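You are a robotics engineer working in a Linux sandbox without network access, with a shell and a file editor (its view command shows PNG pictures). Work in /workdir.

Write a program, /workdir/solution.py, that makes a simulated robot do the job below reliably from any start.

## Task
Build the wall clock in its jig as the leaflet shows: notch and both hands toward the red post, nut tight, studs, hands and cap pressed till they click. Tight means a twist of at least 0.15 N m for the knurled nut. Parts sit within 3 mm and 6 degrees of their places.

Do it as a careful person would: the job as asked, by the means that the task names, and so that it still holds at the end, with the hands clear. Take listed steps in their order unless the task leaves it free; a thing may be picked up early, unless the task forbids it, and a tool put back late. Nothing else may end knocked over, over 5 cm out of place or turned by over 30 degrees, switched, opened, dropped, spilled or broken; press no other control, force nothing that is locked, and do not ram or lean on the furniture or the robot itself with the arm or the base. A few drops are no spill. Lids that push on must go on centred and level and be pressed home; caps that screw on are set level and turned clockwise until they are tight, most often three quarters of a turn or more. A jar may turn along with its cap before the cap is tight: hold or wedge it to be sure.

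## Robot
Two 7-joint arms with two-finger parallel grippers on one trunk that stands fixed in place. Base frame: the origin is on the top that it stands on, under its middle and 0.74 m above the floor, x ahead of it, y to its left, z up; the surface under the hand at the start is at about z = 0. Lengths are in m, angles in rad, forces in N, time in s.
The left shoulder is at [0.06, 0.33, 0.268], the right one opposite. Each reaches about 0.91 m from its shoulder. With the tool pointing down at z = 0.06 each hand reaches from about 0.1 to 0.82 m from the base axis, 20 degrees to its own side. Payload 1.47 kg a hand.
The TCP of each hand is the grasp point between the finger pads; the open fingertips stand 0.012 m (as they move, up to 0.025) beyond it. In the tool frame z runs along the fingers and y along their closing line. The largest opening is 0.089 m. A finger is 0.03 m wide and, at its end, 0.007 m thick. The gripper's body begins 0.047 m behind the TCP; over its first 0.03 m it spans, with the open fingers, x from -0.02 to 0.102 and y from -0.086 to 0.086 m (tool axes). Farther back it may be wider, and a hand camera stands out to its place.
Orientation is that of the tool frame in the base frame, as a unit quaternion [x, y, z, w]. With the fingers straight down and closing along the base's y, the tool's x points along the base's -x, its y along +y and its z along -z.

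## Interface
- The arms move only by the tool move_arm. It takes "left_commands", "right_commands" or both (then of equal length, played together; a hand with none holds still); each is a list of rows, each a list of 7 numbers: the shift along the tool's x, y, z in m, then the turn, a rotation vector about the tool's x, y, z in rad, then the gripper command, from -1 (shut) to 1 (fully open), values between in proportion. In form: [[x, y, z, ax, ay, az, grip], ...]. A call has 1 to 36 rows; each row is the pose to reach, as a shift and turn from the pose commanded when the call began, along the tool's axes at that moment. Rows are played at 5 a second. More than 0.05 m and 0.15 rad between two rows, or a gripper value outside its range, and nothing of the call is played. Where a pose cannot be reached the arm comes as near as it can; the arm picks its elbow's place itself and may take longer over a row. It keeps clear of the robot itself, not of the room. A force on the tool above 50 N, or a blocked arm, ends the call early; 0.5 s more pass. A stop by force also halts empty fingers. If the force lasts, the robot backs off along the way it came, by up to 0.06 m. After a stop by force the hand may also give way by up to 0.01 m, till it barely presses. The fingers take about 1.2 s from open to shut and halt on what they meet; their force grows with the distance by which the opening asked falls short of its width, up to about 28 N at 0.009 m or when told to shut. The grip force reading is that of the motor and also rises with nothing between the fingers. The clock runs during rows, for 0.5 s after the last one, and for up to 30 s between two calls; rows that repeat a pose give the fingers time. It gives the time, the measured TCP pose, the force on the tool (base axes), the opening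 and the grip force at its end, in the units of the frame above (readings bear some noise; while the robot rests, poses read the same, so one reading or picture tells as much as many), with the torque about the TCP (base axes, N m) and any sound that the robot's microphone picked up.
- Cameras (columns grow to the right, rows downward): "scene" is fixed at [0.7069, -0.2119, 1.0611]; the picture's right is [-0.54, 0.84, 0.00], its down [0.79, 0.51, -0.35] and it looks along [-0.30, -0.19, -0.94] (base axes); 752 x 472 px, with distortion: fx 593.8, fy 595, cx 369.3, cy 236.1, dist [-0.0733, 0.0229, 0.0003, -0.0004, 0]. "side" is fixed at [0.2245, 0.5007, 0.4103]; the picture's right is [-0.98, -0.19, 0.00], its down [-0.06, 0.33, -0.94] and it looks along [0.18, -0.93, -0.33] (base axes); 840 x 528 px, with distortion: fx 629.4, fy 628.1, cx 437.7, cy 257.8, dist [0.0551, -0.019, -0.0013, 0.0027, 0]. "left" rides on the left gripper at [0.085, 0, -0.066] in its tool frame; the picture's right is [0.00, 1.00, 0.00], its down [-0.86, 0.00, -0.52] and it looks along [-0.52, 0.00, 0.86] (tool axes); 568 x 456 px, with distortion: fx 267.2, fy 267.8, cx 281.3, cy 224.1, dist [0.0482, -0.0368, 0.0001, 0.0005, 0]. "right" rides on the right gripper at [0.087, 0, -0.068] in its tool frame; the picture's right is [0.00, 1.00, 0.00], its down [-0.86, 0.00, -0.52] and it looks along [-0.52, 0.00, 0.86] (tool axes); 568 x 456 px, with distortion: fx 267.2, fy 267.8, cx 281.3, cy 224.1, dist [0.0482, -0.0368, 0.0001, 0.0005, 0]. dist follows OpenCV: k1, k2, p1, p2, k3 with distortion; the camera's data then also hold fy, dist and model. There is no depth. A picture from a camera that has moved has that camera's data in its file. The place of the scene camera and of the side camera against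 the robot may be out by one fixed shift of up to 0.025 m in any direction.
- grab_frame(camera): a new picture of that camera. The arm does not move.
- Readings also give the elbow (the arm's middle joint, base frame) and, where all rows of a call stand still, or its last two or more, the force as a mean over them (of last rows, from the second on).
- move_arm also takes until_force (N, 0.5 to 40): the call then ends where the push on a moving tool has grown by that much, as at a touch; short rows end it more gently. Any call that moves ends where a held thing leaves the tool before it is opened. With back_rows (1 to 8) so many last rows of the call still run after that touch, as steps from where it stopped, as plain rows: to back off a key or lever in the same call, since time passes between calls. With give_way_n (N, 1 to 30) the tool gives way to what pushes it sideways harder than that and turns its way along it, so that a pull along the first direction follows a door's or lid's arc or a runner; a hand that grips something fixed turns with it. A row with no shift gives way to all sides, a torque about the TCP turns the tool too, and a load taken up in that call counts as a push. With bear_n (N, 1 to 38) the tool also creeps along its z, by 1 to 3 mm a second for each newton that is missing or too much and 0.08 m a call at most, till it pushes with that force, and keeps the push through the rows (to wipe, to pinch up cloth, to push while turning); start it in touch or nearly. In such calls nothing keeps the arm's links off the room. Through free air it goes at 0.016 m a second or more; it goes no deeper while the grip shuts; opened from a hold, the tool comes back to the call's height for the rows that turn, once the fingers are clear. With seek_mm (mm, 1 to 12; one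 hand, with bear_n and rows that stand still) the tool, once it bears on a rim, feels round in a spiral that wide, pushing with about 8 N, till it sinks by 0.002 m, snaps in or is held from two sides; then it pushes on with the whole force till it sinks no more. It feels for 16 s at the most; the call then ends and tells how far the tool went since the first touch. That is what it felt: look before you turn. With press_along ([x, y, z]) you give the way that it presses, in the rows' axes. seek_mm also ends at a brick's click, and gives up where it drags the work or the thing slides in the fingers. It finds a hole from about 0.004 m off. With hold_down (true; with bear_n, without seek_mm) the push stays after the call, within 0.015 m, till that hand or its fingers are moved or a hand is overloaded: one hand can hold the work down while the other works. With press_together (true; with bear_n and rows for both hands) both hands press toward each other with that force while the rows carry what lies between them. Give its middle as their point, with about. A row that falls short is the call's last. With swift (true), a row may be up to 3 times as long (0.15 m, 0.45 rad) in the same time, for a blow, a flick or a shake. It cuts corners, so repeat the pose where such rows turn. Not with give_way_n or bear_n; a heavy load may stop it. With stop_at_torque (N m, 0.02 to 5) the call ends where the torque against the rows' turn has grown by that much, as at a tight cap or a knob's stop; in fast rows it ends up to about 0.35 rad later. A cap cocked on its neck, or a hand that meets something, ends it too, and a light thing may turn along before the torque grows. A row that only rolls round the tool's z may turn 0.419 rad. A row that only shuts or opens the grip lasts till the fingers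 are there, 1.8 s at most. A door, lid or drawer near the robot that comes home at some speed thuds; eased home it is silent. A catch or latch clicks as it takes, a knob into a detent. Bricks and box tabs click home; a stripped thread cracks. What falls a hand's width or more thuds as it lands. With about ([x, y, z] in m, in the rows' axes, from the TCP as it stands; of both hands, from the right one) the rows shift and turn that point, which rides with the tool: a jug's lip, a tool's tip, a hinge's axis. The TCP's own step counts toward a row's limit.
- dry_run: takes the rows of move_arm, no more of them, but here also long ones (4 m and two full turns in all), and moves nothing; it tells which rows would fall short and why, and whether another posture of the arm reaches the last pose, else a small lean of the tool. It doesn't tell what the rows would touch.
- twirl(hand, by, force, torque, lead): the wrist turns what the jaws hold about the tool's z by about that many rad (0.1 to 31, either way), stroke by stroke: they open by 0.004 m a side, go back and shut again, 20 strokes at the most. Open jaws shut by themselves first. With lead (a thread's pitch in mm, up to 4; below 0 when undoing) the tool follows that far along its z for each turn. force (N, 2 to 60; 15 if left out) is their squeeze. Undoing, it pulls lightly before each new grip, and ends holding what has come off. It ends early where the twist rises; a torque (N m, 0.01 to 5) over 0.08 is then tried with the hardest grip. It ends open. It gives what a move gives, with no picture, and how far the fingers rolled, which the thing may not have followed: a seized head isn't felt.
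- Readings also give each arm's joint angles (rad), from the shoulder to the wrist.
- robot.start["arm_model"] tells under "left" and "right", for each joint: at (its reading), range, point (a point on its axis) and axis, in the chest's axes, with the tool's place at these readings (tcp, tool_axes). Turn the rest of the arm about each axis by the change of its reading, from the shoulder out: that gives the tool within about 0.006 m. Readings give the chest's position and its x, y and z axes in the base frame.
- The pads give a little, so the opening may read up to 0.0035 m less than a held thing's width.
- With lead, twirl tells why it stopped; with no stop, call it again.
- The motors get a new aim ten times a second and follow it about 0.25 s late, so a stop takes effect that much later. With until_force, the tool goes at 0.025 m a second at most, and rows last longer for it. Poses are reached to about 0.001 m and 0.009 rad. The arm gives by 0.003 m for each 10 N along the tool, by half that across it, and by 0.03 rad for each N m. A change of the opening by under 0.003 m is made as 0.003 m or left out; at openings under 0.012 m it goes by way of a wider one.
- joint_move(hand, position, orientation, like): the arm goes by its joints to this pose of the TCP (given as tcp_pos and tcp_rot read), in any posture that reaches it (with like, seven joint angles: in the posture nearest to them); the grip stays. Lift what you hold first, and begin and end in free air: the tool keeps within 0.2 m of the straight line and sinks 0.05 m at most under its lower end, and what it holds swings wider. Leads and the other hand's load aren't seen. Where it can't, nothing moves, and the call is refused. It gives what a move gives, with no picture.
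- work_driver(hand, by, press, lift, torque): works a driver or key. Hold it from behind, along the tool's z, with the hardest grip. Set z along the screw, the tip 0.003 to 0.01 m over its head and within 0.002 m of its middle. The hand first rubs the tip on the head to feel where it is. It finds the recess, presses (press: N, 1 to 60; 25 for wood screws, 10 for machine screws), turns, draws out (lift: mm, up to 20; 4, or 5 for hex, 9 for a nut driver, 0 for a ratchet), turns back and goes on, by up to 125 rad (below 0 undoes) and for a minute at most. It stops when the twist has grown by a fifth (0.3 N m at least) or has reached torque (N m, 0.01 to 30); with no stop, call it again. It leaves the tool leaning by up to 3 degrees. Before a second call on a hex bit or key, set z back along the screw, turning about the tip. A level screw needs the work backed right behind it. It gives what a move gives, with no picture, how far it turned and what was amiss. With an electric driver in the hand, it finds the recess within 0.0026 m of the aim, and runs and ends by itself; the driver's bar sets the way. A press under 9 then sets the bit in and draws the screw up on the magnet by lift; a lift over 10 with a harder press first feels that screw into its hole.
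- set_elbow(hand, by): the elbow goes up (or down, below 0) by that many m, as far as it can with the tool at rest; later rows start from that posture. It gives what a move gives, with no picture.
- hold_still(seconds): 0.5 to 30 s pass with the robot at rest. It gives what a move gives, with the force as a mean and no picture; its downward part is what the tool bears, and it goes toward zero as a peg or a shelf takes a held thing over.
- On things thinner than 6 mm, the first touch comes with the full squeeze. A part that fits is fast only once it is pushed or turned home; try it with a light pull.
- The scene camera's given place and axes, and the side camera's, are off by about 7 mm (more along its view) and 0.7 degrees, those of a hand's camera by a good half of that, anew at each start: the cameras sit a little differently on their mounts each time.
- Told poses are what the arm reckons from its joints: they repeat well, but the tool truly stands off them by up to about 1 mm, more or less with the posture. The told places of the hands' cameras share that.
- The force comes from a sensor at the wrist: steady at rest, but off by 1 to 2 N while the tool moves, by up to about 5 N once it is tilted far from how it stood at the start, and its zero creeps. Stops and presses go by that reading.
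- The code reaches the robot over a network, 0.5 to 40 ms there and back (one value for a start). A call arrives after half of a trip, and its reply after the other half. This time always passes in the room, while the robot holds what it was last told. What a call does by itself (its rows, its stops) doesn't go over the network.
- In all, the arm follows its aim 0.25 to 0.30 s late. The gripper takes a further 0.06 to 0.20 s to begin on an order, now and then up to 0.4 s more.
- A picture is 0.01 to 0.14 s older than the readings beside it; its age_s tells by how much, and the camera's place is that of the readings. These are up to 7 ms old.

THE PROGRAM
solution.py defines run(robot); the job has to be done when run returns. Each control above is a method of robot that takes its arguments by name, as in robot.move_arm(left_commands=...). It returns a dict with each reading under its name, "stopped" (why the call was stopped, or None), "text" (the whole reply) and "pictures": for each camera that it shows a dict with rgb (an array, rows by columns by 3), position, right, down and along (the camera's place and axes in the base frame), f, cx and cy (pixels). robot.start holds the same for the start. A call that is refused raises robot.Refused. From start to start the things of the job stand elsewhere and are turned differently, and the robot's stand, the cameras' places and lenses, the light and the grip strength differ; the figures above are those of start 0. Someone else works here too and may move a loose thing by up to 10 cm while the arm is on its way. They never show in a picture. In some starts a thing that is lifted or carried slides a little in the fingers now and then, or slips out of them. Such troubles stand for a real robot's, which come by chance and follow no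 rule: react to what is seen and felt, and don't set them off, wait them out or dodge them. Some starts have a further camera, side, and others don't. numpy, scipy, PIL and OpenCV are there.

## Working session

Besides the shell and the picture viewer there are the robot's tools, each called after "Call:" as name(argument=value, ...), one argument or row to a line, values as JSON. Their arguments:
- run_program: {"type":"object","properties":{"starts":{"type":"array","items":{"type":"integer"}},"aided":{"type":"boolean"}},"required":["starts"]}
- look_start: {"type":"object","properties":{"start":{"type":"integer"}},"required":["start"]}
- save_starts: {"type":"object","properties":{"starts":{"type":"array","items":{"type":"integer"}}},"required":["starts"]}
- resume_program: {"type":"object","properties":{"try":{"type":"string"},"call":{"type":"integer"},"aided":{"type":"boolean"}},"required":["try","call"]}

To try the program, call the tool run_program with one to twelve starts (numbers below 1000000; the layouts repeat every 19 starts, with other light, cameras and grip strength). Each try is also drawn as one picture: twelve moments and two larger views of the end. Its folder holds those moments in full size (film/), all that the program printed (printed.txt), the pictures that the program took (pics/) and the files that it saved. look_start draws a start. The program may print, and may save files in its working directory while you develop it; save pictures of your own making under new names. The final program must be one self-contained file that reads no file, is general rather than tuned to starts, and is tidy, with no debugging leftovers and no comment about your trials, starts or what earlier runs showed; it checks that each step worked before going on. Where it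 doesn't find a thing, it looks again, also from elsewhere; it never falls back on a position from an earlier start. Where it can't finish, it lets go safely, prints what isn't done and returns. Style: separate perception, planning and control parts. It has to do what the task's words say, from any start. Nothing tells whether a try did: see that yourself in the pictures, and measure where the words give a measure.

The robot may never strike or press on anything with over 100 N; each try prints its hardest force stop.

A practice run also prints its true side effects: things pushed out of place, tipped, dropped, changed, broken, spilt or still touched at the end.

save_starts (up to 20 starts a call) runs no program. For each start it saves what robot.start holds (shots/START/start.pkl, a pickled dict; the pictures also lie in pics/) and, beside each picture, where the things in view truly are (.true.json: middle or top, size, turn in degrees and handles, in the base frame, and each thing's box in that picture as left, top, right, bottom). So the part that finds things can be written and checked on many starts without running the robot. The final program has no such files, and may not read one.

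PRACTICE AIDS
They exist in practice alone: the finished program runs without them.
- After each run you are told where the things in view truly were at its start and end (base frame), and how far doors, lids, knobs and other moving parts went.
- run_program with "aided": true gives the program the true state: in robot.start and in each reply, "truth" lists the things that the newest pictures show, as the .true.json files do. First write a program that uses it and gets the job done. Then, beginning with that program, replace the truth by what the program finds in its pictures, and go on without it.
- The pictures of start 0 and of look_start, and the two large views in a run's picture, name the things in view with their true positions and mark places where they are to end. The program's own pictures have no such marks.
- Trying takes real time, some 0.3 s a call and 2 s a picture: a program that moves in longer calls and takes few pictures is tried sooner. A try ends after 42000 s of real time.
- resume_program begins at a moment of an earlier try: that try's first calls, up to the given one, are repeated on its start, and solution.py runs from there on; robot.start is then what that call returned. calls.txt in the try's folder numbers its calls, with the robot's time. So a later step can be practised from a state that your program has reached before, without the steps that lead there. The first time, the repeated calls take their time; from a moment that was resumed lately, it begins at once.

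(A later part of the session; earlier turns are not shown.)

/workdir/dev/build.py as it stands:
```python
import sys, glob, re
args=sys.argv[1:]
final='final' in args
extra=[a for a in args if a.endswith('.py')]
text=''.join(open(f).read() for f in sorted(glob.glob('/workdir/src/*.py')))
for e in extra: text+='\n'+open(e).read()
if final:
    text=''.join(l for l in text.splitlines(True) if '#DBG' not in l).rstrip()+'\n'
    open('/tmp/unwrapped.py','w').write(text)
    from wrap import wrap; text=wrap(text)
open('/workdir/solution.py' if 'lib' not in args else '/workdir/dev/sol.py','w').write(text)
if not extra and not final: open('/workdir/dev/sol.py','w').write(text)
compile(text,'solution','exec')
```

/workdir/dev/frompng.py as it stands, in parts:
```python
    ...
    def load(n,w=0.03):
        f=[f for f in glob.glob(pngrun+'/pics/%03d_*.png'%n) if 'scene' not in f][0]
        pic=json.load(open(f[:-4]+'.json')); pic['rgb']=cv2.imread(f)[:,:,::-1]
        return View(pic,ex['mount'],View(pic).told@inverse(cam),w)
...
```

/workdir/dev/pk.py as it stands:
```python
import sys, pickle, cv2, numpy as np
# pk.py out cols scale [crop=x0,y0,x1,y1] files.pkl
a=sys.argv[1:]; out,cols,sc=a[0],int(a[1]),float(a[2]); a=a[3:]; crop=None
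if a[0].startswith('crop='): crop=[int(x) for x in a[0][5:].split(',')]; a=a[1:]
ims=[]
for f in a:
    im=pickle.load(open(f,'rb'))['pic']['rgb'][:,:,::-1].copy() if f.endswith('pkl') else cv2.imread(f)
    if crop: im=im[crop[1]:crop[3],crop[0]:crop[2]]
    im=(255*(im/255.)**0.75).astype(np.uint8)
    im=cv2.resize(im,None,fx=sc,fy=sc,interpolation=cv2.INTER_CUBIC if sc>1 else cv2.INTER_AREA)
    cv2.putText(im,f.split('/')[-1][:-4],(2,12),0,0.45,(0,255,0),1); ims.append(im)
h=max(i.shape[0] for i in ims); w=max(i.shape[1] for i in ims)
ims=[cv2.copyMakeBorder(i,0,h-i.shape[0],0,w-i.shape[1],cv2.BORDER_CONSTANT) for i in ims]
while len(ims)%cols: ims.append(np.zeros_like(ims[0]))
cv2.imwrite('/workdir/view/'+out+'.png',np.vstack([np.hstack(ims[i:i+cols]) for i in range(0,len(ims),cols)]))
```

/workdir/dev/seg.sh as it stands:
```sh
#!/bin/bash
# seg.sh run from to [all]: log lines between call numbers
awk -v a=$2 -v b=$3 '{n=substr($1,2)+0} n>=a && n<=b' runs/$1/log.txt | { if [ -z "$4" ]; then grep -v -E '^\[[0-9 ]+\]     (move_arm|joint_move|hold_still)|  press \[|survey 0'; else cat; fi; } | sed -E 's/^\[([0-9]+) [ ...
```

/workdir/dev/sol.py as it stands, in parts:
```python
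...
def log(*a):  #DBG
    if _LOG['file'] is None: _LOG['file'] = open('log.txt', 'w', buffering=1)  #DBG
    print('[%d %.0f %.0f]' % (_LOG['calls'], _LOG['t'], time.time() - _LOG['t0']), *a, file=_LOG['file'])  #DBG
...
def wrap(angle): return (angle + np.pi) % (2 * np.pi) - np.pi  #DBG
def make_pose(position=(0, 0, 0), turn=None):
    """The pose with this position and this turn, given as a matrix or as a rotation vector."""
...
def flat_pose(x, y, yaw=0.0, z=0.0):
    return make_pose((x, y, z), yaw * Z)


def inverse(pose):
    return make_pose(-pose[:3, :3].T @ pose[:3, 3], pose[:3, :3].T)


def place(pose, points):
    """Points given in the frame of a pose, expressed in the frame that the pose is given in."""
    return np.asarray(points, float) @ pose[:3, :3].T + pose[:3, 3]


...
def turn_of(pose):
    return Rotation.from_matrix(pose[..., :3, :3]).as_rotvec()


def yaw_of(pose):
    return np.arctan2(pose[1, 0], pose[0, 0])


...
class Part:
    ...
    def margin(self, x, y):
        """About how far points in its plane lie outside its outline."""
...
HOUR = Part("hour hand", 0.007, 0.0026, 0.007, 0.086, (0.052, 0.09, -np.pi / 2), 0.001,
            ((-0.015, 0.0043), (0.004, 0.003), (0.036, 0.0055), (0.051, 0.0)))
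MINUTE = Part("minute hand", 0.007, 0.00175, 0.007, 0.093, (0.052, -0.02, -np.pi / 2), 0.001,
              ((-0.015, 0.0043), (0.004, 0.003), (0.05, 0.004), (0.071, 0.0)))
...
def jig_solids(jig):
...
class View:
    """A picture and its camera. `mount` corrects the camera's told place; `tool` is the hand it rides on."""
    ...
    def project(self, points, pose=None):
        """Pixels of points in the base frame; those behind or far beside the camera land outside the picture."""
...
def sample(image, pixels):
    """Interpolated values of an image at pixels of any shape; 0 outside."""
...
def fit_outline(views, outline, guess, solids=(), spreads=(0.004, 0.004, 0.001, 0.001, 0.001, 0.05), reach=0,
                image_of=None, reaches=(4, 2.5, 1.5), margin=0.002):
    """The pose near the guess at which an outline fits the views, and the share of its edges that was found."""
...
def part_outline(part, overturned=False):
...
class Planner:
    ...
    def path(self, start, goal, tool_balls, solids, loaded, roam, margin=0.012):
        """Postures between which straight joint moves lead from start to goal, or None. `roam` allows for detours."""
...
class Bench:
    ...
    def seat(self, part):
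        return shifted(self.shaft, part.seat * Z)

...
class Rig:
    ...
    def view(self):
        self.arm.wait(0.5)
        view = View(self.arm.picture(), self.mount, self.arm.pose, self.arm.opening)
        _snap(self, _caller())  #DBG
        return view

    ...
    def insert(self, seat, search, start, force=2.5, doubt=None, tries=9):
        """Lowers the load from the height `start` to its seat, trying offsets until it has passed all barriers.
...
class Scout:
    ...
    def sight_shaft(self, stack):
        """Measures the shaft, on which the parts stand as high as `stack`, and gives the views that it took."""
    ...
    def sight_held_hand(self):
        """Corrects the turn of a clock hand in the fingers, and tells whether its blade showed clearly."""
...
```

```bash
cd /workdir && python3 dev/build.py lib && cat > dev/t82.py <<'EOF'
import sys, glob, pickle, numpy as np
sys.path.insert(0,'dev')
import sol; from sol import *
sol.log=lambda *a:None
def own_colour(part, colours):
    redness = np.log((colours[..., 0] + 10) / (colours[..., 1] + 10))
    return np.clip({HOUR: -redness / 0.4 - 0.3, MINUTE: redness / 0.35 - 1.7}[part],0,1)
def locate_held_hand(view, guess, part):
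    xs, ys = np.meshgrid(np.arange(-0.016, 0.075, 0.001), np.arange(-0.008, 0.0081, 0.0005))
    margins = part.margin(xs, ys)
    near = (margins < 0.002) & (np.hypot(xs, ys) > 0.009)
    points, signs = np.c_[xs[near], ys[near], np.full(near.sum(), 0.0018)], -np.sign(margins[near])
    colour = own_colour(part, view.image)
    turns=np.radians(np.arange(-180, 180))
    poses = [guess @ flat_pose(0, 0, turn) for turn in turns]
    covers = np.array([sample(colour, view.project(place(pose, points))) @ signs / np.sum(signs > 0) for pose in poses])
    spreads=(0.002, 0.0005, 0.001, 0.01, 0.03, 0.03)
    pose, support = fit_outline([view], part_outline(part), poses[np.argmax(covers)], (), spreads, 3, margin=0.0)
    k=np.argmax(covers); far=np.abs(wrap(turns-turns[k]))>0.2
    return np.degrees(turns[k]), covers.max(), covers[far].max(), np.degrees(yaw_of(inverse(guess)@pose)), support
P={p.name:p for p in (HOUR,MINUTE)}
for f in sorted(glob.glob('runs/*/*sight_held_hand.pkl')):
    d=pickle.load(open(f,'rb'))
    if not d['load']: continue
    v=View(d['pic'],d['mount'],d['tool'],d['w']); part=P[d['load'][0]]; g=d['tool']@d['load'][1]
    r=locate_held_hand(v,g,part)
    print(f[5:22],part.name[:3],'away' if d['load'][1][0,0]<0 else 'near',' '.join('%.2f'%x for x in r))
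EOF
python3 dev/t82.py > /tmp/t82.txt; wc -l /tmp/t82.txt; sort -k5 -n /tmp/t82.txt | head -14; echo; sort -k8 -n /tmp/t82.txt | head -6; echo; awk '($4>2||$4<-2||$7>2||$7<-2)' /tmp/t82.txt
```

```text
110 /tmp/t82.txt
055_start217/0778 min near 20.00 0.21 0.04 20.66 0.20
056_start246/0731 hou away 0.00 0.50 0.18 0.17 0.82
055_start224/0876 min away 0.00 0.56 0.11 0.66 0.69
055_start214/0743 hou away 1.00 0.57 0.16 0.27 0.84
056_start246/0724 hou away -1.00 0.57 0.20 -1.28 0.90
055_start214/0749 hou away 0.00 0.58 0.14 -0.26 0.85
055_start225/0675 hou away 0.00 0.58 0.14 -0.28 0.79
056_start228/0645 hou away -1.00 0.58 0.18 -0.49 0.83
056_start240/0656 hou away -29.00 0.58 0.15 -29.41 0.80
056_start228/0656 hou away -1.00 0.59 0.15 -0.18 0.81
055_start224/0869 min away 0.00 0.60 0.12 0.29 0.80
055_start225/0669 hou away 0.00 0.60 0.17 -0.03 0.68
056_start229/0824 hou away 0.00 0.61 0.15 0.04 0.82
056_start238/0731 hou away 0.00 0.61 0.18 -0.14 0.83

055_start217/0778 min near 20.00 0.21 0.04 20.66 0.20
055_start217/0921 min near 0.00 0.70 0.08 -0.39 0.59
055_start216/0885 min away 0.00 0.67 0.11 0.43 0.60
055_start216/0777 hou near 0.00 0.77 0.16 -0.20 0.65
055_start225/0669 hou away 0.00 0.60 0.17 -0.03 0.68
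055_start217/0914 min near 2.00 0.68 0.05 1.79 0.69

055_start217/0778 min near 20.00 0.21 0.04 20.66 0.20
055_start226/0821 hou near 4.00 0.80 0.17 4.72 0.80
055_start226/0869 min near 4.00 0.81 0.17 4.08 0.85
056_start238/0743 hou away 30.00 0.71 0.16 30.16 0.82
056_start240/0656 hou away -29.00 0.58 0.15 -29.41 0.80
056_start245/0761 hou near -6.00 0.81 0.16 -6.23 0.95
```

```bash
cd /workdir && python3 dev/pk.py h2 2 1.6 crop=140,60,430,400 runs/055_start217/0778_sight_held_hand.pkl runs/055_start217/0914_sight_held_hand.pkl; awk '/STEP 14/,/STEP 15/' runs/055_start217/log.txt | grep -v "^\[[0-9 ]*\]     \(move_arm\|joint_move\|hold_still\)" | cut -c1-150 | head -70
```

```text
[705 1141 1680] STEP 14 the minute hand
[706 1143 1682] sighting ways 6
[715 1153 1689] part minute hand [-1.15 -0.4   1.45] -0.03850803517895904 0.9539007092198581 lean 0.0 cost 3.4208702834722815e-08 0.04411472259848129
[717 1156 1691]   take: touched False short 0.02
[719 1159 1692]   held [-0.15 -0.62 24.65] 14.1
[722 1160 1695] refused Refused: it found no way there; nothing moved
 [-1.093 -0.646  1.19   2.697 -2.34  -0.897  0.246] [-0.6162 -0.3186  0.5946  2.4804 -1.1714 -0.0133  1.2326]
[724 1162 1696] refused Refused: it found no way there; nothing moved
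 [-0.836 -0.466  0.881  2.574 -1.796 -0.436  0.775] [-0.6162 -0.3186  0.5946  2.4804 -1.1714 -0.0133  1.2326]
[727 1166 1700] POSTURE differs 1.0971292803991617 [-0.374 -0.218  0.454  2.328 -0.808  0.478  1.122]
[728 1168 1701] RAISED the minute hand slipped out of the fingers
[728 1168 1701] TROUBLE the minute hand slipped out of the fingers 
[728 1168 1701] DROPPED minute hand at [-114.5    28.73  273.22]
[741 1181 1711] survey 0.8632478632478633 0.13675213675213677 0.8632478632478633
[744 1185 1713] survey 0.40512820512820513 0.042735042735042736 0.1794871794871795
[747 1189 1716] survey 0.08888888888888888 0.008547008547008548 0.07692307692307693
[752 1194 1719] survey 0.02735042735042735 0.008547008547008548 0.008547008547008548
[752 1194 1719] match [0.37]
[758 1203 1726] match [0.9  0.39 0.19 0.18 0.18]
[758 1203 1727] fits [0.95, 0.72]
[758 1203 1727] stray minute hand [-109.83   22.96    0.38] [ 0.0087 -0.0047  1.    ] 0.9545454545454546 1.0 -0.11
[759 1206 1730] sighting ways 1
[767 1214 1736] part minute hand [-0.55 -0.03  0.2 ] 0.024449118548268874 0.9707792207792207 lean 0.0 cost 0.32999999999999996 0.05431992928489757
[769 1218 1738]   take: touched False short 0.02
[771 1220 1740]   held [-10.8   -0.07  25.82] 14.1
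[778 1228 1750] in hand minute hand [-0.0121 -0.5425  9.6679] [0.25 0.24 0.33 0.32 0.29 0.26 0.33 0.33 0.33 0.22 0.22 0.28 0.2  0.36 0.26 0.28 0.26 0.
[783 1234 1759]   insert minute hand offset [-0.02  0.09] 0.21 stop 107.18 True
[784 1238 1771]   seek [-2.48 -0.71] 101.13
[793 1248 1786]   insert minute hand offset [ 0.66 -0.41] 0.1 stop 107.56 True
[794 1252 1797]   seek [-2.49 -0.54] 100.76
[798 1256 1803]   insert minute hand offset [-0.79 -0.54] 0.1 stop 106.56 True
[799 1259 1810]   seek [-2.41 -0.43] 100.99
[803 1262 1816]   insert minute hand offset [-0.7   0.82] 0.21 stop 106.74 True
[804 1267 1828]   seek [-2.44  0.39] 100.93
[814 1277 1843]   insert minute hand offset [0.5  0.83] 0.1 stop 107.6 True
[815 1282 1855]   seek [-2.37 -0.33] 100.87
[819 1286 1861]   insert minute hand offset [-0.06 -1.27] 0.1 stop 106.71 True
[820 1290 1872]   seek [-2.33 -0.67] 100.85
[828 1298 1888]   insert minute hand offset [1.37 0.  ] -0.05 stop 107.85 True
[829 1307 1911]   seek [-3.3  -0.03] 100.59
[833 1311 1916]   insert minute hand offset [-1.32 -0.04] -0.05 stop 106.52 True
[834 1314 1923]   seek [-2.63  0.74] 100.65
[840 1320 1934]   insert minute hand offset [ 0.85 -1.33] -0.05 stop 107.32 True
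[841 1330 1959]   seek [-3.25  0.87] 101.77
[843 1331 1961] RAISED the minute hand did not go on
[843 1331 1961] TROUBLE the minute hand did not go on 
[844 1332 1962] no path False
[853 1347 1977] sighting ways 1
[860 1352 1981] part minute hand [ 1.93  1.77 -0.72] 3.5387666742494024 0.2987012987012987 lean 0.0 cost 0.33590427807416784 0.10541877559996879
[866 1358 1986] survey 0.7468879668049793 0.25311203319502074 0.7468879668049793
[869 1361 1988] survey 0.40165975103734447 0.07053941908713693 0.3817427385892116
[872 1365 1991] survey 0.191701244813278 0.0 0.14937759336099585
[875 1372 1996] survey 0.04979253112033195 0.0 0.024896265560165973
[875 1372 1996] board [  13.25 -265.98    0.  ] -1.1118797231597397 0.872093023255814
[880 1377 2001] survey 0.8632478632478633 0.13675213675213677 0.8632478632478633
[883 1382 2004] survey 0.4222222222222223 0.008547008547008548 0.2564102564102564
[886 1387 2007] survey 0.08205128205128207 0.008547008547008548 0.05128205128205128
[886 1387 2007] match [0.36 0.23 0.12 0.11]
[892 1392 2011] match [0.87 0.4  0.25 0.19 0.19]
[892 1392 2011] fits [0.99, 0.8]
[892 1392 2011] stray minute hand [-112.96   25.31    1.3 ] [-0.0009 -0.0142  0.9999] 0.987012987012987 1.0 1.14
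[892 1392 2011] RAISED the minute hand has moved
[892 1392 2011] TROUBLE the minute hand has moved 
[894 1397 2016] sighting ways 3
[901 1404 2021] part minute hand [-0.56  0.4   0.46] 0.1447195920531636 0.9545454545454546 lean 0.0 cost 0.32999999999999996 0.06623533203799757
[905 1410 2024]   take: touched False short -0.18
[907 1412 2026]   held [-10.53   0.81  25.25] 14.1
[914 1420 2036] in hand minute hand [-0.0218 -4.8573  2.4854] [0.39 0.37 0.4  0.4  0.33 0.38 0.35 0.32 0.28 0.28 0.56 0.63 0.5  0.29 0.33 0.38 0.38 0.
[918 1424 2041]   insert minute hand offset [ 0.21 -0.19] 0.09 stop 106.34 True
[919 1429 2052]   seek [-1.58 -0.29] 97.17
```

View /workdir/view/h2.png

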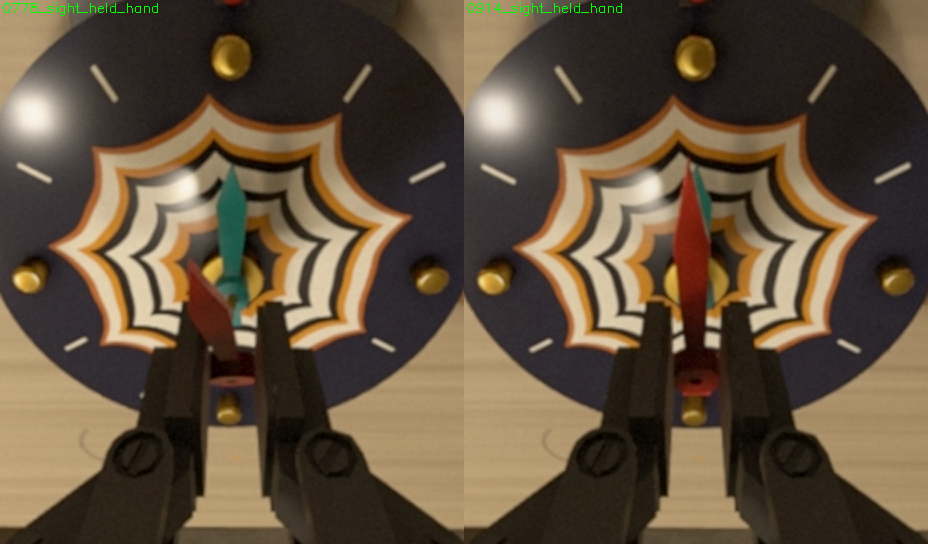

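```bash
cd /workdir && cat > dev/t83.py <<'EOF'
import sys, glob, pickle, re, numpy as np
sys.path.insert(0,'dev')
import sol; from sol import *
sol.log=lambda *a:None
np.set_printoptions(precision=2,suppress=True)
for r in ['040_start37','043_start55','055_start216','055_start217','055_start224','056_start228','056_start230','056_start232','056_start238','056_start240','056_start241','056_start243','056_start246']:
    L=open('runs/'+r+'/log.txt').read().split('\n'); files=sorted(glob.glob('runs/'+r+'/*sight_shaft.pkl'))
    for part in (HOUR,MINUTE):
        ls=[l for l in L if 'seated '+part.name in l]
        if len(ls)<2 or not files: continue
        for l in ls:
            c=int(l[1:].split()[0]); fs=[f for f in files if int(f.split('/')[-1][:4])<=c][-2:]
            ds=[pickle.load(open(f,'rb')) for f in fs]; views=[View(d['pic'],d['mount'],d['tool'],d['w']) for d in ds]
            shaft=ds[-1]['shaft']; seat=shaft@flat_pose(0,0,0,part.seat); solids=jig_solids(shaft)[3:4]
            out=[]
            for lift,roll in ((0,1e-6),(0.002,1e-6),(0.002,.05)):
                g=seat@flat_pose(0,0,0,lift)@make_pose(turn=45*lift*Y)
                fits=[fit_outline(views,part_outline(part),g@flat_pose(0,0,t),solids,(0.001,0.001,0.002,roll,.05,.08),4) for t in (0,-.07,.07)]
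                p,s=max(fits,key=lambda f:f[1]); e=inverse(seat)@p
                out.append('%s %s y%.1f s%.2f'%((e[:3,3]*1000).round(1),np.degrees(turn_of(e))[:2].round(1),np.degrees(yaw_of(e)),s))
            print(r,part.name[:3],c,' | '.join(out))
EOF
python3 dev/t83.py
```

```text
055_start216 hou 794 [-0.1 -0.4  1.4] [-0.2  6. ] y7.1 s0.77 | [-0.1 -0.3  1.8] [0.3 6.7] y7.0 s0.78 | [-0.1 -0.4  1.7] [-0.1  6.7] y7.1 s0.78
055_start216 hou 808 [-0.  -0.4  1.5] [-0.2  6.3] y2.6 s0.73 | [-0.  -0.4  1.8] [0.1 7. ] y2.5 s0.74 | [-0.  -0.5  1.8] [-0.9  6.9] y2.6 s0.76
055_start216 hou 825 [ 0.1 -0.4  1.8] [-0.2  5.9] y2.3 s0.80 | [ 0.1 -0.4  2.1] [0.1 6.4] y2.2 s0.80 | [ 0.1 -0.4  2. ] [-1.1  6.3] y2.3 s0.81
055_start216 hou 839 [-0.5 -0.3  1.1] [-0.   4.6] y-0.3 s0.74 | [-0.3 -0.3  1.8] [-0.   5.6] y-0.2 s0.76 | [-0.4 -0.4  1.6] [-2.2  5.5] y-0.2 s0.78
055_start216 hou 859 [-0.3 -0.2  1.2] [-0.   0.2] y1.9 s0.75 | [-0.4  0.   1.7] [0.1 1.3] y1.4 s0.75 | [-0.4 -0.2  1.6] [-2.3  1.2] y1.7 s0.73
055_start217 min 929 [-0.6 -0.3  2.3] [0.2 4.8] y-3.6 s0.71 | [-0.5 -0.3  2.4] [-0.2  5.1] y-3.6 s0.71 | [-0.6 -0.5  2.4] [-2.2  5.2] y-3.5 s0.74
055_start217 min 944 [-0.7 -0.6  1.8] [-0.2  4.9] y1.2 s0.73 | [-0.6 -0.5  2. ] [0.1 5.2] y1.2 s0.71 | [-0.6 -0.7  1.9] [-1.9  5.1] y1.3 s0.73
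055_start217 min 961 [ 0.1 -0.7  0.5] [-0.  -0.7] y2.7 s0.65 | [ 0.1 -0.6  0.7] [ 0.1 -0.4] y2.7 s0.65 | [ 0.  -0.9  0.5] [-3.4 -0.2] y2.8 s0.67
055_start224 hou 780 [ 0.7 -0.8  2. ] [0.  0.8] y0.1 s0.37 | [ 0.4 -0.8  2.2] [0.3 3.1] y5.0 s0.40 | [ 0.4 -0.7  2.2] [1.  3.2] y4.9 s0.41
055_start224 hou 795 [-0.7 -0.2  2.6] [0.2 5.6] y-2.4 s0.86 | [-0.8 -0.3  2.7] [-0.1  6. ] y-2.2 s0.88 | [-0.8 -0.3  2.7] [0.1 6. ] y-2.2 s0.87
055_start224 hou 809 [-0.1  0.2  2.7] [0.2 6. ] y-1.6 s0.89 | [-0.2  0.2  2.8] [-0.1  6.1] y-1.5 s0.92 | [-0.2  0.2  2.8] [-0.3  6.1] y-1.5 s0.92
055_start224 hou 823 [0.6 0.8 2.5] [0.2 6.1] y-2.8 s0.90 | [0.5 0.8 2.7] [-0.1  6.2] y-2.6 s0.91 | [0.5 0.7 2.7] [-0.4  6.2] y-2.6 s0.91
055_start224 hou 843 [-0.4 -0.7  1.1] [0.  0.9] y-2.4 s0.88 | [-0.4 -0.7  1.2] [-0.1  1. ] y-2.4 s0.88 | [-0.4 -0.6  1.2] [1.1 1.1] y-2.5 s0.87
056_start228 hou 673 [-0.4 -0.1  2.5] [0.2 6. ] y-1.0 s0.89 | [-0.5 -0.1  2.6] [-0.  6.] y-0.9 s0.89 | [-0.5 -0.2  2.6] [-0.5  6.1] y-0.8 s0.89
056_start228 hou 697 [ 0.1 -0.3  0.8] [-0.  1.] y-4.6 s0.80 | [ 0.1 -0.2  1. ] [-0.3  1.3] y-4.7 s0.81 | [ 0.1 -0.3  1. ] [-1.2  1.3] y-4.5 s0.81
056_start230 min 849 [-0.5 -0.3  1.9] [-0.2  5.3] y1.2 s0.75 | [-0.5 -0.3  2. ] [0.1 5.5] y1.1 s0.77 | [-0.5 -0.4  2.1] [-1.8  5.8] y1.3 s0.77
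056_start230 min 870 [ 0.2 -0.1  0.8] [-0.   0.3] y2.3 s0.75 | [ 0.2 -0.1  0.9] [0.1 0.6] y2.2 s0.76 | [ 0.2 -0.3  0.9] [-2.3  0.7] y2.4 s0.78
056_start232 min 892 [-0.4 -0.4  2.6] [-0.  5.] y-1.2 s0.79 | [-0.4 -0.4  2.7] [-0.1  5.2] y-1.2 s0.80 | [-0.4 -0.5  2.7] [-1.4  5.2] y-1.2 s0.80
056_start232 min 912 [ 0.  -0.3  0.9] [-0.  -1.7] y0.8 s0.63 | [ 0.  -0.3  1. ] [ 0.  -1.5] y0.7 s0.64 | [ 0.  -0.4  1. ] [-2.3 -1.3] y0.7 s0.67
056_start238 hou 763 [-0.4 -0.3  2.3] [-0.2  6. ] y1.7 s0.91 | [-0.5 -0.3  2.3] [0.1 6.1] y1.7 s0.92 | [-0.4 -0.3  2.3] [0.  6.1] y1.7 s0.92
056_start238 hou 779 [-0.4  0.1  2.2] [0.  5.3] y-1.8 s0.93 | [-0.5  0.1  2.3] [-0.1  5.4] y-1.8 s0.92 | [-0.4  0.3  2.3] [1.5 5.3] y-2.1 s0.91
056_start238 hou 795 [-0.6 -0.3  3. ] [-0.2  6.1] y0.4 s0.92 | [-0.7 -0.2  3. ] [0.  6.2] y0.3 s0.92 | [-0.7 -0.2  3. ] [0.4 6.2] y0.2 s0.92
056_start238 hou 817 [ 0.6 -0.3  0.3] [0.  0.8] y-2.2 s0.82 | [ 0.5 -0.3  0.4] [0.  0.9] y-2.3 s0.83 | [ 0.5 -0.4  0.4] [-1.4  1.1] y-2.1 s0.85
056_start240 min 728 [-0.3  0.2  2.7] [-0.2  5.6] y0.3 s0.80 | [-0.4  0.2  2.8] [-0.   6.1] y0.3 s0.80 | [-0.3  0.2  2.8] [-1.1  5.9] y0.3 s0.83
056_start240 min 748 [0.4 0.2 1.6] [-0.  0.] y1.2 s0.74 | [0.4 0.2 1.7] [0.1 0.2] y1.1 s0.73 | [ 0.4 -0.1  1.4] [-3.8  0.2] y1.4 s0.75
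056_start241 hou 845 [-0.2 -0.9  1.9] [-0.   5.2] y-2.2 s0.88 | [-0.2 -0.9  2.1] [-0.1  5.5] y-2.2 s0.88 | [-0.2 -1.   2.1] [-1.1  5.5] y-2.1 s0.88
056_start241 hou 859 [-0.5 -0.2  2. ] [0.2 5.4] y0.2 s0.87 | [-0.5 -0.2  2.3] [0.  5.8] y0.2 s0.85 | [-0.5 -0.3  2.3] [-1.   5.7] y0.3 s0.85
056_start241 hou 880 [-0.3 -0.   0.6] [-0.   0.7] y0.4 s0.80 | [-0.3  0.   0.8] [0.2 1.1] y0.4 s0.82 | [-0.3 -0.1  0.7] [-1.3  0.9] y0.6 s0.84
056_start241 min 924 [-0.2 -1.7  2.6] [0.2 4.8] y-4.2 s0.75 | [-0.2 -1.7  2.7] [-0.2  5.1] y-4.2 s0.77 | [-0.2 -1.8  2.7] [-1.   5.1] y-4.1 s0.79
056_start241 min 938 [-0.4 -0.8  2.6] [-0.2  4.9] y1.2 s0.79 | [-0.4 -0.7  2.7] [0.1 5.2] y1.2 s0.81 | [-0.4 -0.8  2.6] [-0.9  5.1] y1.3 s0.81
056_start241 min 961 [-0.7 -1.   0.6] [-0.   0.2] y2.7 s0.80 | [-0.7 -0.9  0.7] [0.1 0.3] y2.7 s0.79 | [-0.7 -1.   0.7] [-1.2  0.5] y2.8 s0.82
056_start243 min 837 [-0.2  0.1  2.9] [-0.   5.4] y-0.1 s0.80 | [-0.2  0.1  3. ] [-0.   5.6] y-0.2 s0.80 | [-0.2  0.   2.9] [-1.5  5.5] y-0.1 s0.80
056_start243 min 857 [ 0.1 -0.1  1. ] [-0.  -0.1] y0.9 s0.72 | [ 0.1 -0.   1.1] [0.  0.3] y0.8 s0.72 | [ 0.  -0.4  0.9] [-4.9  1.1] y0.9 s0.70
056_start246 hou 748 [ 0.1  2.  -0.3] [0.  1.3] y1.2 s0.39 | [-1.2  2.3  1.3] [0.1 5.4] y1.1 s0.44 | [-1.2  2.6  1.2] [1.9 4.8] y0.7 s0.45
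056_start246 hou 763 [-1.  -0.1  2.3] [-0.2  6. ] y2.3 s0.90 | [-1.  -0.1  2.3] [0.1 6.1] y2.2 s0.90 | [-1.  -0.1  2.3] [0.1 6.1] y2.2 s0.90
056_start246 hou 779 [-0.7 -0.   2.2] [0.2 5.9] y0.3 s0.90 | [-0.7 -0.   2.2] [-0.   5.9] y0.3 s0.90 | [-0.7  0.   2.2] [0.5 5.9] y0.2 s0.90
056_start246 hou 799 [ 0.3 -0.   0.9] [-0.   0.9] y-1.8 s0.80 | [0.2 0.  1. ] [-0.1  1.1] y-1.9 s0.80 | [ 0.2 -0.1  1. ] [-1.4  1.3] y-1.8 s0.81
```

```bash
cd /workdir && W=190 bash dev/seg.sh runs/056_start228 656 695 all | cut -c1-190; W=190 bash dev/seg.sh runs/056_start238 796 813 all | grep press | cut -c1-190
```

```text
awk: fatal: cannot open file `runs/runs/056_start228/log.txt' for reading: No such file or directory
awk: fatal: cannot open file `runs/runs/056_start238/log.txt' for reading: No such file or directory
```

```bash
cd /workdir && W=170 bash dev/seg.sh 056_start228 656 695 all | cut -c1-170; W=190 bash dev/seg.sh 056_start238 796 813 all | grep press | cut -c1-190; sed -n 1,116p src/40_control.py
```

```text
656 in hand hour hand [-0.152 0.061 -0.122] [0.67 0.61 0.64 0.62 0.61 0.51 0.54 0.45 0.49 0.79 0.81 0.81 0.5 0.59 0.57 0.61 0.64 0.59 0.61 0.67 0.69]
657 move_arm p [ 462. -428.8 111.5] OFF [ 0.71 1.43 -2.45] 0.011 F [1.3 1.8 3.1] w 14.0 
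657 press [ 1.7 1.5 2.9 0.06 -0.02 -0.01] [ 0.2 -0.2 -0.1] False at 11.1 turn [-0.24 0.27 -0. ]
658 move_arm p [ 462.2 -428.8 111.4] OFF [ 0.49 2.69 -4.58] 0.011 F [-1. 0.5 8.5] w 14.0 
658 press [-0.6 0.2 8.3 -0.03 0.03 0. ] [ 0.4 -0.2 -0.2] False at -1.52 turn [-0.09 0.21 0.11]
659 move_arm p [ 462.1 -428.7 111.4] OFF [ 1.3 3.91 -7.32] 0.011 F [ 0.4 0.4 10.9] w 14.0 
659 press [ 0.8 0.1 10.7 0.02 -0.03 0. ] [ 0.3 -0.1 -0.2] False at 0.65 turn [ 0.15 -0.06 0.21]
660 move_arm p [ 461.9 -428.6 111.3] OFF [ 1.63 4.58 -9.61] 0.018 F [ 0.7 -0.1 13.9] w 14.0 
660 press [ 1.1 -0.4 13.7 0.02 -0.01 -0.01] [ 0.1 0. -0.3] False at 2.61 turn [-0. -0. 0.21]
661 move_arm p [ 461.9 -428.5 111.3] OFF [ 2.17 5.13 -11.89] 0.024 F [-0.5 -0.1 19. ] w 14.0 
661 press [-0.1 -0.4 18.8 -0.01 -0.02 0. ] [ 0.1 0.1 -0.3] False at -0.69 turn [-0.26 0.02 0.21]
662 move_arm p [ 461.9 -428.6 111.2] OFF [ 2.93 6.17 -14.4 ] 0.023 F [ 0.1 0.4 22. ] w 14.0 
662 press [ 0.5 0.1 21.8 0.05 0. 0. ] [ 0.1 0. -0.4] False at 2.1 turn [ 0.04 -0.11 0.21]
663 move_arm p [ 461.4 -428.7 109.3] OFF [ 2.98 6.84 -14.98] 0.028 F [ 1.3 -0.3 23.1] w 14.0 
663 press [ 1.7 -0.6 22.9 0.04 0. 0. ] [-0.4 -0.1 -2.3] False at 3.18 turn [-0.06 -0.15 -0. ]
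664 move_arm p [ 461.5 -428.5 107.2] OFF [ 3.54 7.16 -15.01] 0.026 F [ 1.1 -0.5 23.3] w 14.0 
664 press [ 1.5 -0.8 23.1 0.06 -0.02 0.01] [-0.3 0.1 -4.4] False at 3.14 turn [ 0.19 -0.17 -0.15]
665 move_arm p [ 461.8 -428.9 111.5] F [-0.2 0.8 -0.3] w 14.0 
666 move_arm p [ 461.8 -428.9 111.5] F [-0.2 0.2 0. ] w 19.5 
667 move_arm p [ 461.4 -428.9 145.3] F [-0.3 0. 0. ] w 19.5 
668 joint_move p [ 449.8 -450. 176.6] F [-0.3 0.3 0.2] w 19.5 
669 hold_still {'seconds': 0.5} p [ 449.7 -450.3 176.4] F [-0.2 0.3 0.3] w 19.5 
671 joint_move p [ 436.7 -428.2 177.3] F [-0.2 0.1 0.3] w 19.5 
672 hold_still {'seconds': 0.5} p [ 436.9 -428.2 177.3] F [-0.3 0.1 0.1] w 19.5 
673 shaft [0.6 0.18 0.03] 0.681 2
673 seated hour hand [-1.41 -0.19 0.63] [-0. 2.475 -0.348] 0.735
674 move_arm p [ 436.9 -428.2 177.3] F [-0.3 0.1 0. ] w 7.5 
675 joint_move p [ 463. -428.1 154.1] F [-0.4 0. 0. ] w 7.5 
677 move_arm p [ 462.8 -427.1 132.7] F [-0.4 0.4 0.3] w 7.5 
678 move_arm p [ 462.7 -428.1 133. ] F [-0.5 -0.1 0.3] w 7.5 
679 move_arm p [ 463.3 -427. 133.3] F [-0.3 -0.1 0.1] w 7.5 
680 move_arm p [ 462.8 -427.4 132.9] F [-0.2 0.1 0.1] w 7.5 
681 move_arm {'until_force': 2.5} p [ 463.3 -427.6 118.5] OFF [ 0.46 0.05 -3.5 ] 0.007 F [-0.6 0. 0.7] w 7.5 stopped in row 18 (right hand): touch
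681 press from [ 0.38 -0.1 -0.5 ] True
682 move_arm p [ 462.6 -427.3 118.4] OFF [ 1.02 0.07 -2.47] 0.006 F [-0.4 -0.2 5.6] w 7.5 
682 press [-0.2 -0.3 5.5 0.01 0.04 -0.01] [-0.24 0.26 -0.1 ] False at 3.39 turn [ 0.11 0. -0.19]
683 move_arm p [ 462.6 -427.4 118.3] OFF [ 2.35 0.36 -4.98] 0.014 F [-0.4 0.4 8.5] w 7.5 
683 press [-0.2 0.3 8.4 0. -0.03 -0.01] [-0.24 0.16 -0.2 ] False at -1.03 turn [ 0.11 0.23 -0.19]
684 move_arm p [ 462.6 -427.2 118.2] OFF [ 3.64 0.64 -7.54] 0.012 F [ 1.3 -0.8 10.9] w 7.5 
684 press [ 1.5 -0.9 10.8 0.01 -0.05 -0.01] [-0.24 0.36 -0.3 ] False at 2.97 turn [ 0. -0.23 0.27]
685 move_arm p [ 462.6 -427.5 118.1] OFF [ 4.21 0.82 -9.61] 0.017 F [-0.7 0.7 16.8] w 7.5 
685 press [-0.5 0.6 16.7 0.05 -0.03 -0.01] [-0.24 0.06 -0.4 ] False at 2.01 turn [ 0. -0. 0.15]
686 move_arm p [ 462.6 -427.4 118. ] OFF [ 5.58 1.33 -12.29] 0.024 F [ 0.8 -0.1 19.2] w 7.5 
686 press [ 1. -0.2 19.1 0.01 -0.04 -0.01] [-0.24 0.16 -0.5 ] False at 0.76 turn [-0.23 -0. 0.15]
687 move_arm p [ 462.7 -427.2 118. ] OFF [ 6.42 1.35 -14.64] 0.021 F [ 0.6 -0.4 22.1] w 7.5 
687 press [ 0.8 -0.5 22. -0.03 -0.06 -0.02] [-0.14 0.36 -0.5 ] False at -0.86 turn [-0.11 -0.35 0.15]
688 move_arm p [ 462.5 -427.7 117.7] OFF [ 7.02 1.92 -16.73] 0.028 F [ 0.4 0.5 26.9] w 7.5 
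688 press [ 0.6 0.4 26.8 -0.02 -0.02 -0.01] [-0.34 -0.14 -0.8 ] False at -1.12 turn [-0.23 -0.12 0.04]
689 move_arm p [ 462.7 -427.6 117. ] OFF [ 8.1 2.33 -18.54] 0.029 F [ 0.8 -0.2 28.8] w 7.5 heard: snap
689 press [ 1. -0.3 28.7 0.02 -0.06 -0.02] [-0.14 -0.04 -1.5 ] True at 0.92 turn [ 0. -0.23 0.04]
690 move_arm p [ 462.2 -427.4 118.1] F [-0.3 0. 0.3] w 7.5 
691 move_arm p [ 462.7 -427.5 149.2] F [-0.2 0. 0.1] w 7.5 
692 joint_move p [ 436.4 -427.2 176.7] F [0.1 0.3 0.5] w 7.5 
693 hold_still {'seconds': 0.5} p [ 436.5 -427.6 177. ] F [-0.1 0.2 0. ] w 7.5 
695 joint_move p [ 449.3 -404.7 177. ] F [-0.2 0. 0. ] w 7.5 
801 press from [ 0.84 0.06 -0.5 ] True
802 press [ 0. -0.1 5.1 -0.03 0.01 -0.01] [ 0.69 0.09 -0.1 ] False at -5.29 turn [-0.12 0.23 0.07]
803 press [ 0.7 -0.8 7.8 -0.04 0.01 -0.02] [ 0.69 0.29 -0.2 ] False at -2.38 turn [0.11 0.12 0.19]
804 press [ 1. -0.2 10.9 -0.03 0.01 -0.01] [ 0.79 0.29 -0.3 ] False at -2.13 turn [ 0.12 -0.34 0.07]
805 press [ 0.6 0.7 14.3 -0.02 0.02 -0.01] [ 0.69 0.19 -0.4 ] False at -2.49 turn [ 0.12 -0.11 0.07]
806 press [ 0.1 0.2 19.1 0. 0.02 -0.02] [ 0.79 0.19 -0.5 ] False at -0.2 turn [ 0. -0.11 0.07]
807 press [ 0.6 -0.2 22.1 -0.03 0.03 -0.01] [ 0.49 0.39 -0.8 ] False at -1.03 turn [-0.12 0.11 0.07]
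808 press [ 0.5 0.6 27. -0.03 0.09 -0.01] [ 0.79 0.19 -0.9 ] False at -1.47 turn [ 0.12 -0.34 0.19]
809 press [ 1.4 -0.1 28.3 -0.03 0.02 -0.01] [ 0.79 -0.21 -1.7 ] True at -0.87 turn [ 0. -0.11 0.19]
# ======================================================================================================================
# Control
# ======================================================================================================================

class Arm:
    """Moves one arm and keeps its latest readings."""

    HARDEST_PRESS = 45

    def __init__(self, robot, side):
        self.robot, self.side = robot, side
        self.reply = robot.start
        self.kinematics = Kinematics(robot.start, side)
        self.planner = Planner(self.kinematics)
        self.aim = self.pose
        self.grip = self.grip_for(self.opening)
        self.snaps = 0  # how many have been heard
        self.lost_load = False

    @property
    def pose(self):
        return make_pose(self.reading("tcp_pos"), Rotation.from_quat(self.reading("tcp_rot")).as_matrix())

    @property
    def posture(self):
        return self.reading("joint angles")

    @property
    def opening(self):
        return float(self.reading("gripper_width"))

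    @property
    def asked_opening(self):
        return (self.grip + 1) / 2 * FULL_OPENING

    @property
    def wrench(self):
        return np.r_[self.reading("wrist_force"), self.reading("wrist_torque")]

    def reading(self, name):
        return np.array(self.reply[f"{self.side}_{name}"], float)

    @staticmethod
    def grip_for(opening):
        return float(np.clip(2 * opening / FULL_OPENING - 1, -1, 1))

    def call(self, control, aim, **arguments):
        """Runs a control and keeps track of the commanded pose, from which the next rows count."""
        _LOG['calls'] += 1  #DBG
        self.reply = getattr(self.robot, control)(**arguments)
        _LOG['t'] = self.reply['t']  #DBG
        self.snaps += "snap" in str(self.reply.get("heard"))
        self.lost_load |= "left the tool" in str(self.reply["stopped"])
        miss = np.eye(4) if aim is None else inverse(aim) @ self.pose
        off_course = np.linalg.norm(miss[:3, 3]) > 0.0016 or np.linalg.norm(turn_of(miss)) > 0.02
        self.aim = self.pose if aim is None or off_course else aim
        log('   ', control, {k: v for k, v in arguments.items() if 'commands' not in k and k not in ('position', 'orientation', 'like', 'hand')} or '', 'p', mm(self.pose[:3, 3]), 'OFF %s %.3f' % (mm(miss[:3, 3]), np.linalg.norm(turn_of(miss))) if off_course else '', 'F', self.wrench[:3], 'w', mm(self.opening), ' | '.join(l for l in self.reply['text'].split('\n') if not l.startswith(('t:', 'left_', 'right_', 'chest')) and 'joints allow' not in l))  #DBG
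        if 'hook' in _LOG: _LOG['hook'](self)  #DBG
        return self.reply

    def rows(self, poses):
        steps = inverse(self.aim) @ np.array(poses)
        return {f"{self.side}_commands": [[*map(float, step[:3, 3]), *map(float, turn_of(step)), self.grip] for step in steps]}

    def play(self, poses, **options):
        """Passes the poses, one a row."""
        return self.call("move_arm", poses[-1], **self.rows(poses), **options)

    def can_pass(self, poses):
        """Whether the robot itself expects to get through these poses from where it stands."""
        _LOG['calls'] += 1  #DBG
        text = self.robot.dry_run(**self.rows(poses))["text"]
        if "would fall short" in text: log('DRY', text[text.find('would fall'):][:200])  #DBG
        return "would fall short" not in text

    def line(self, target, stride=0.03, swing=0.12, about=(0, 0, 0)):
        """Poses that lead from the commanded pose to the target while the tool's point `about` goes straight."""
        start, end = self.aim @ make_pose(about), target @ make_pose(about)
        step = inverse(start) @ end
        shift, turn = step[:3, 3], turn_of(step)
        count = int(np.ceil(max(np.linalg.norm(shift) / stride, np.linalg.norm(turn) / swing, 1)))
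        count = max(min(count, 34), int(np.linalg.norm(shift) / 0.04) + 1, int(np.linalg.norm(turn) / 0.13) + 1)
        return [start @ make_pose(shift * share, turn * share) @ make_pose(-np.array(about))
                for share in np.arange(1, count + 1) / count]

    def move(self, target, stride=0.03, swing=0.12, about=(0, 0, 0), rest=0, **options):
        """Goes straight to the target pose and tells whether it got there."""
        poses = self.line(target, stride, swing, about)
        reply = self.play(poses + poses[-1:] * rest, **options)
        return not reply["stopped"] and np.linalg.norm(self.pose[:3, 3] - target[:3, 3]) < 0.003

    def shift(self, shift, **options):
        return self.move(shifted(self.aim, shift), **options)

    def settle(self, target, away, tolerance=0.00025, about=(0, 0, 0)):
        """Comes up to the target from `away` again and again until the tool's point `about` lands squarely on it."""
        axis, wanted = unit(away), place(target, about)
        aim = target
        for attempt in range(8):
            self.play(self.line(shifted(aim, away)) + [aim, aim])
            miss = place(self.pose, about) - wanted
            across = miss - axis * (miss @ axis)
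            if np.linalg.norm(across) < tolerance * (1 + attempt / 6) or self.lost_load:
                break
            aim = shifted(aim, -across * (0.8 if np.linalg.norm(across) > 0.0006 else 0.35))

    def touch(self, shift, force=3.0, stride=0.001):
        """Feels along the shift and tells whether it met something."""
        target = shifted(self.aim, shift)
        start = self.aim
        touched = bool(self.play(self.line(target, stride), until_force=force)["stopped"])
        if touched:
            way = unit(shift)
            self.aim = shifted(start, way * ((self.pose[:3, 3] - start[:3, 3]) @ way))
        return touched
```

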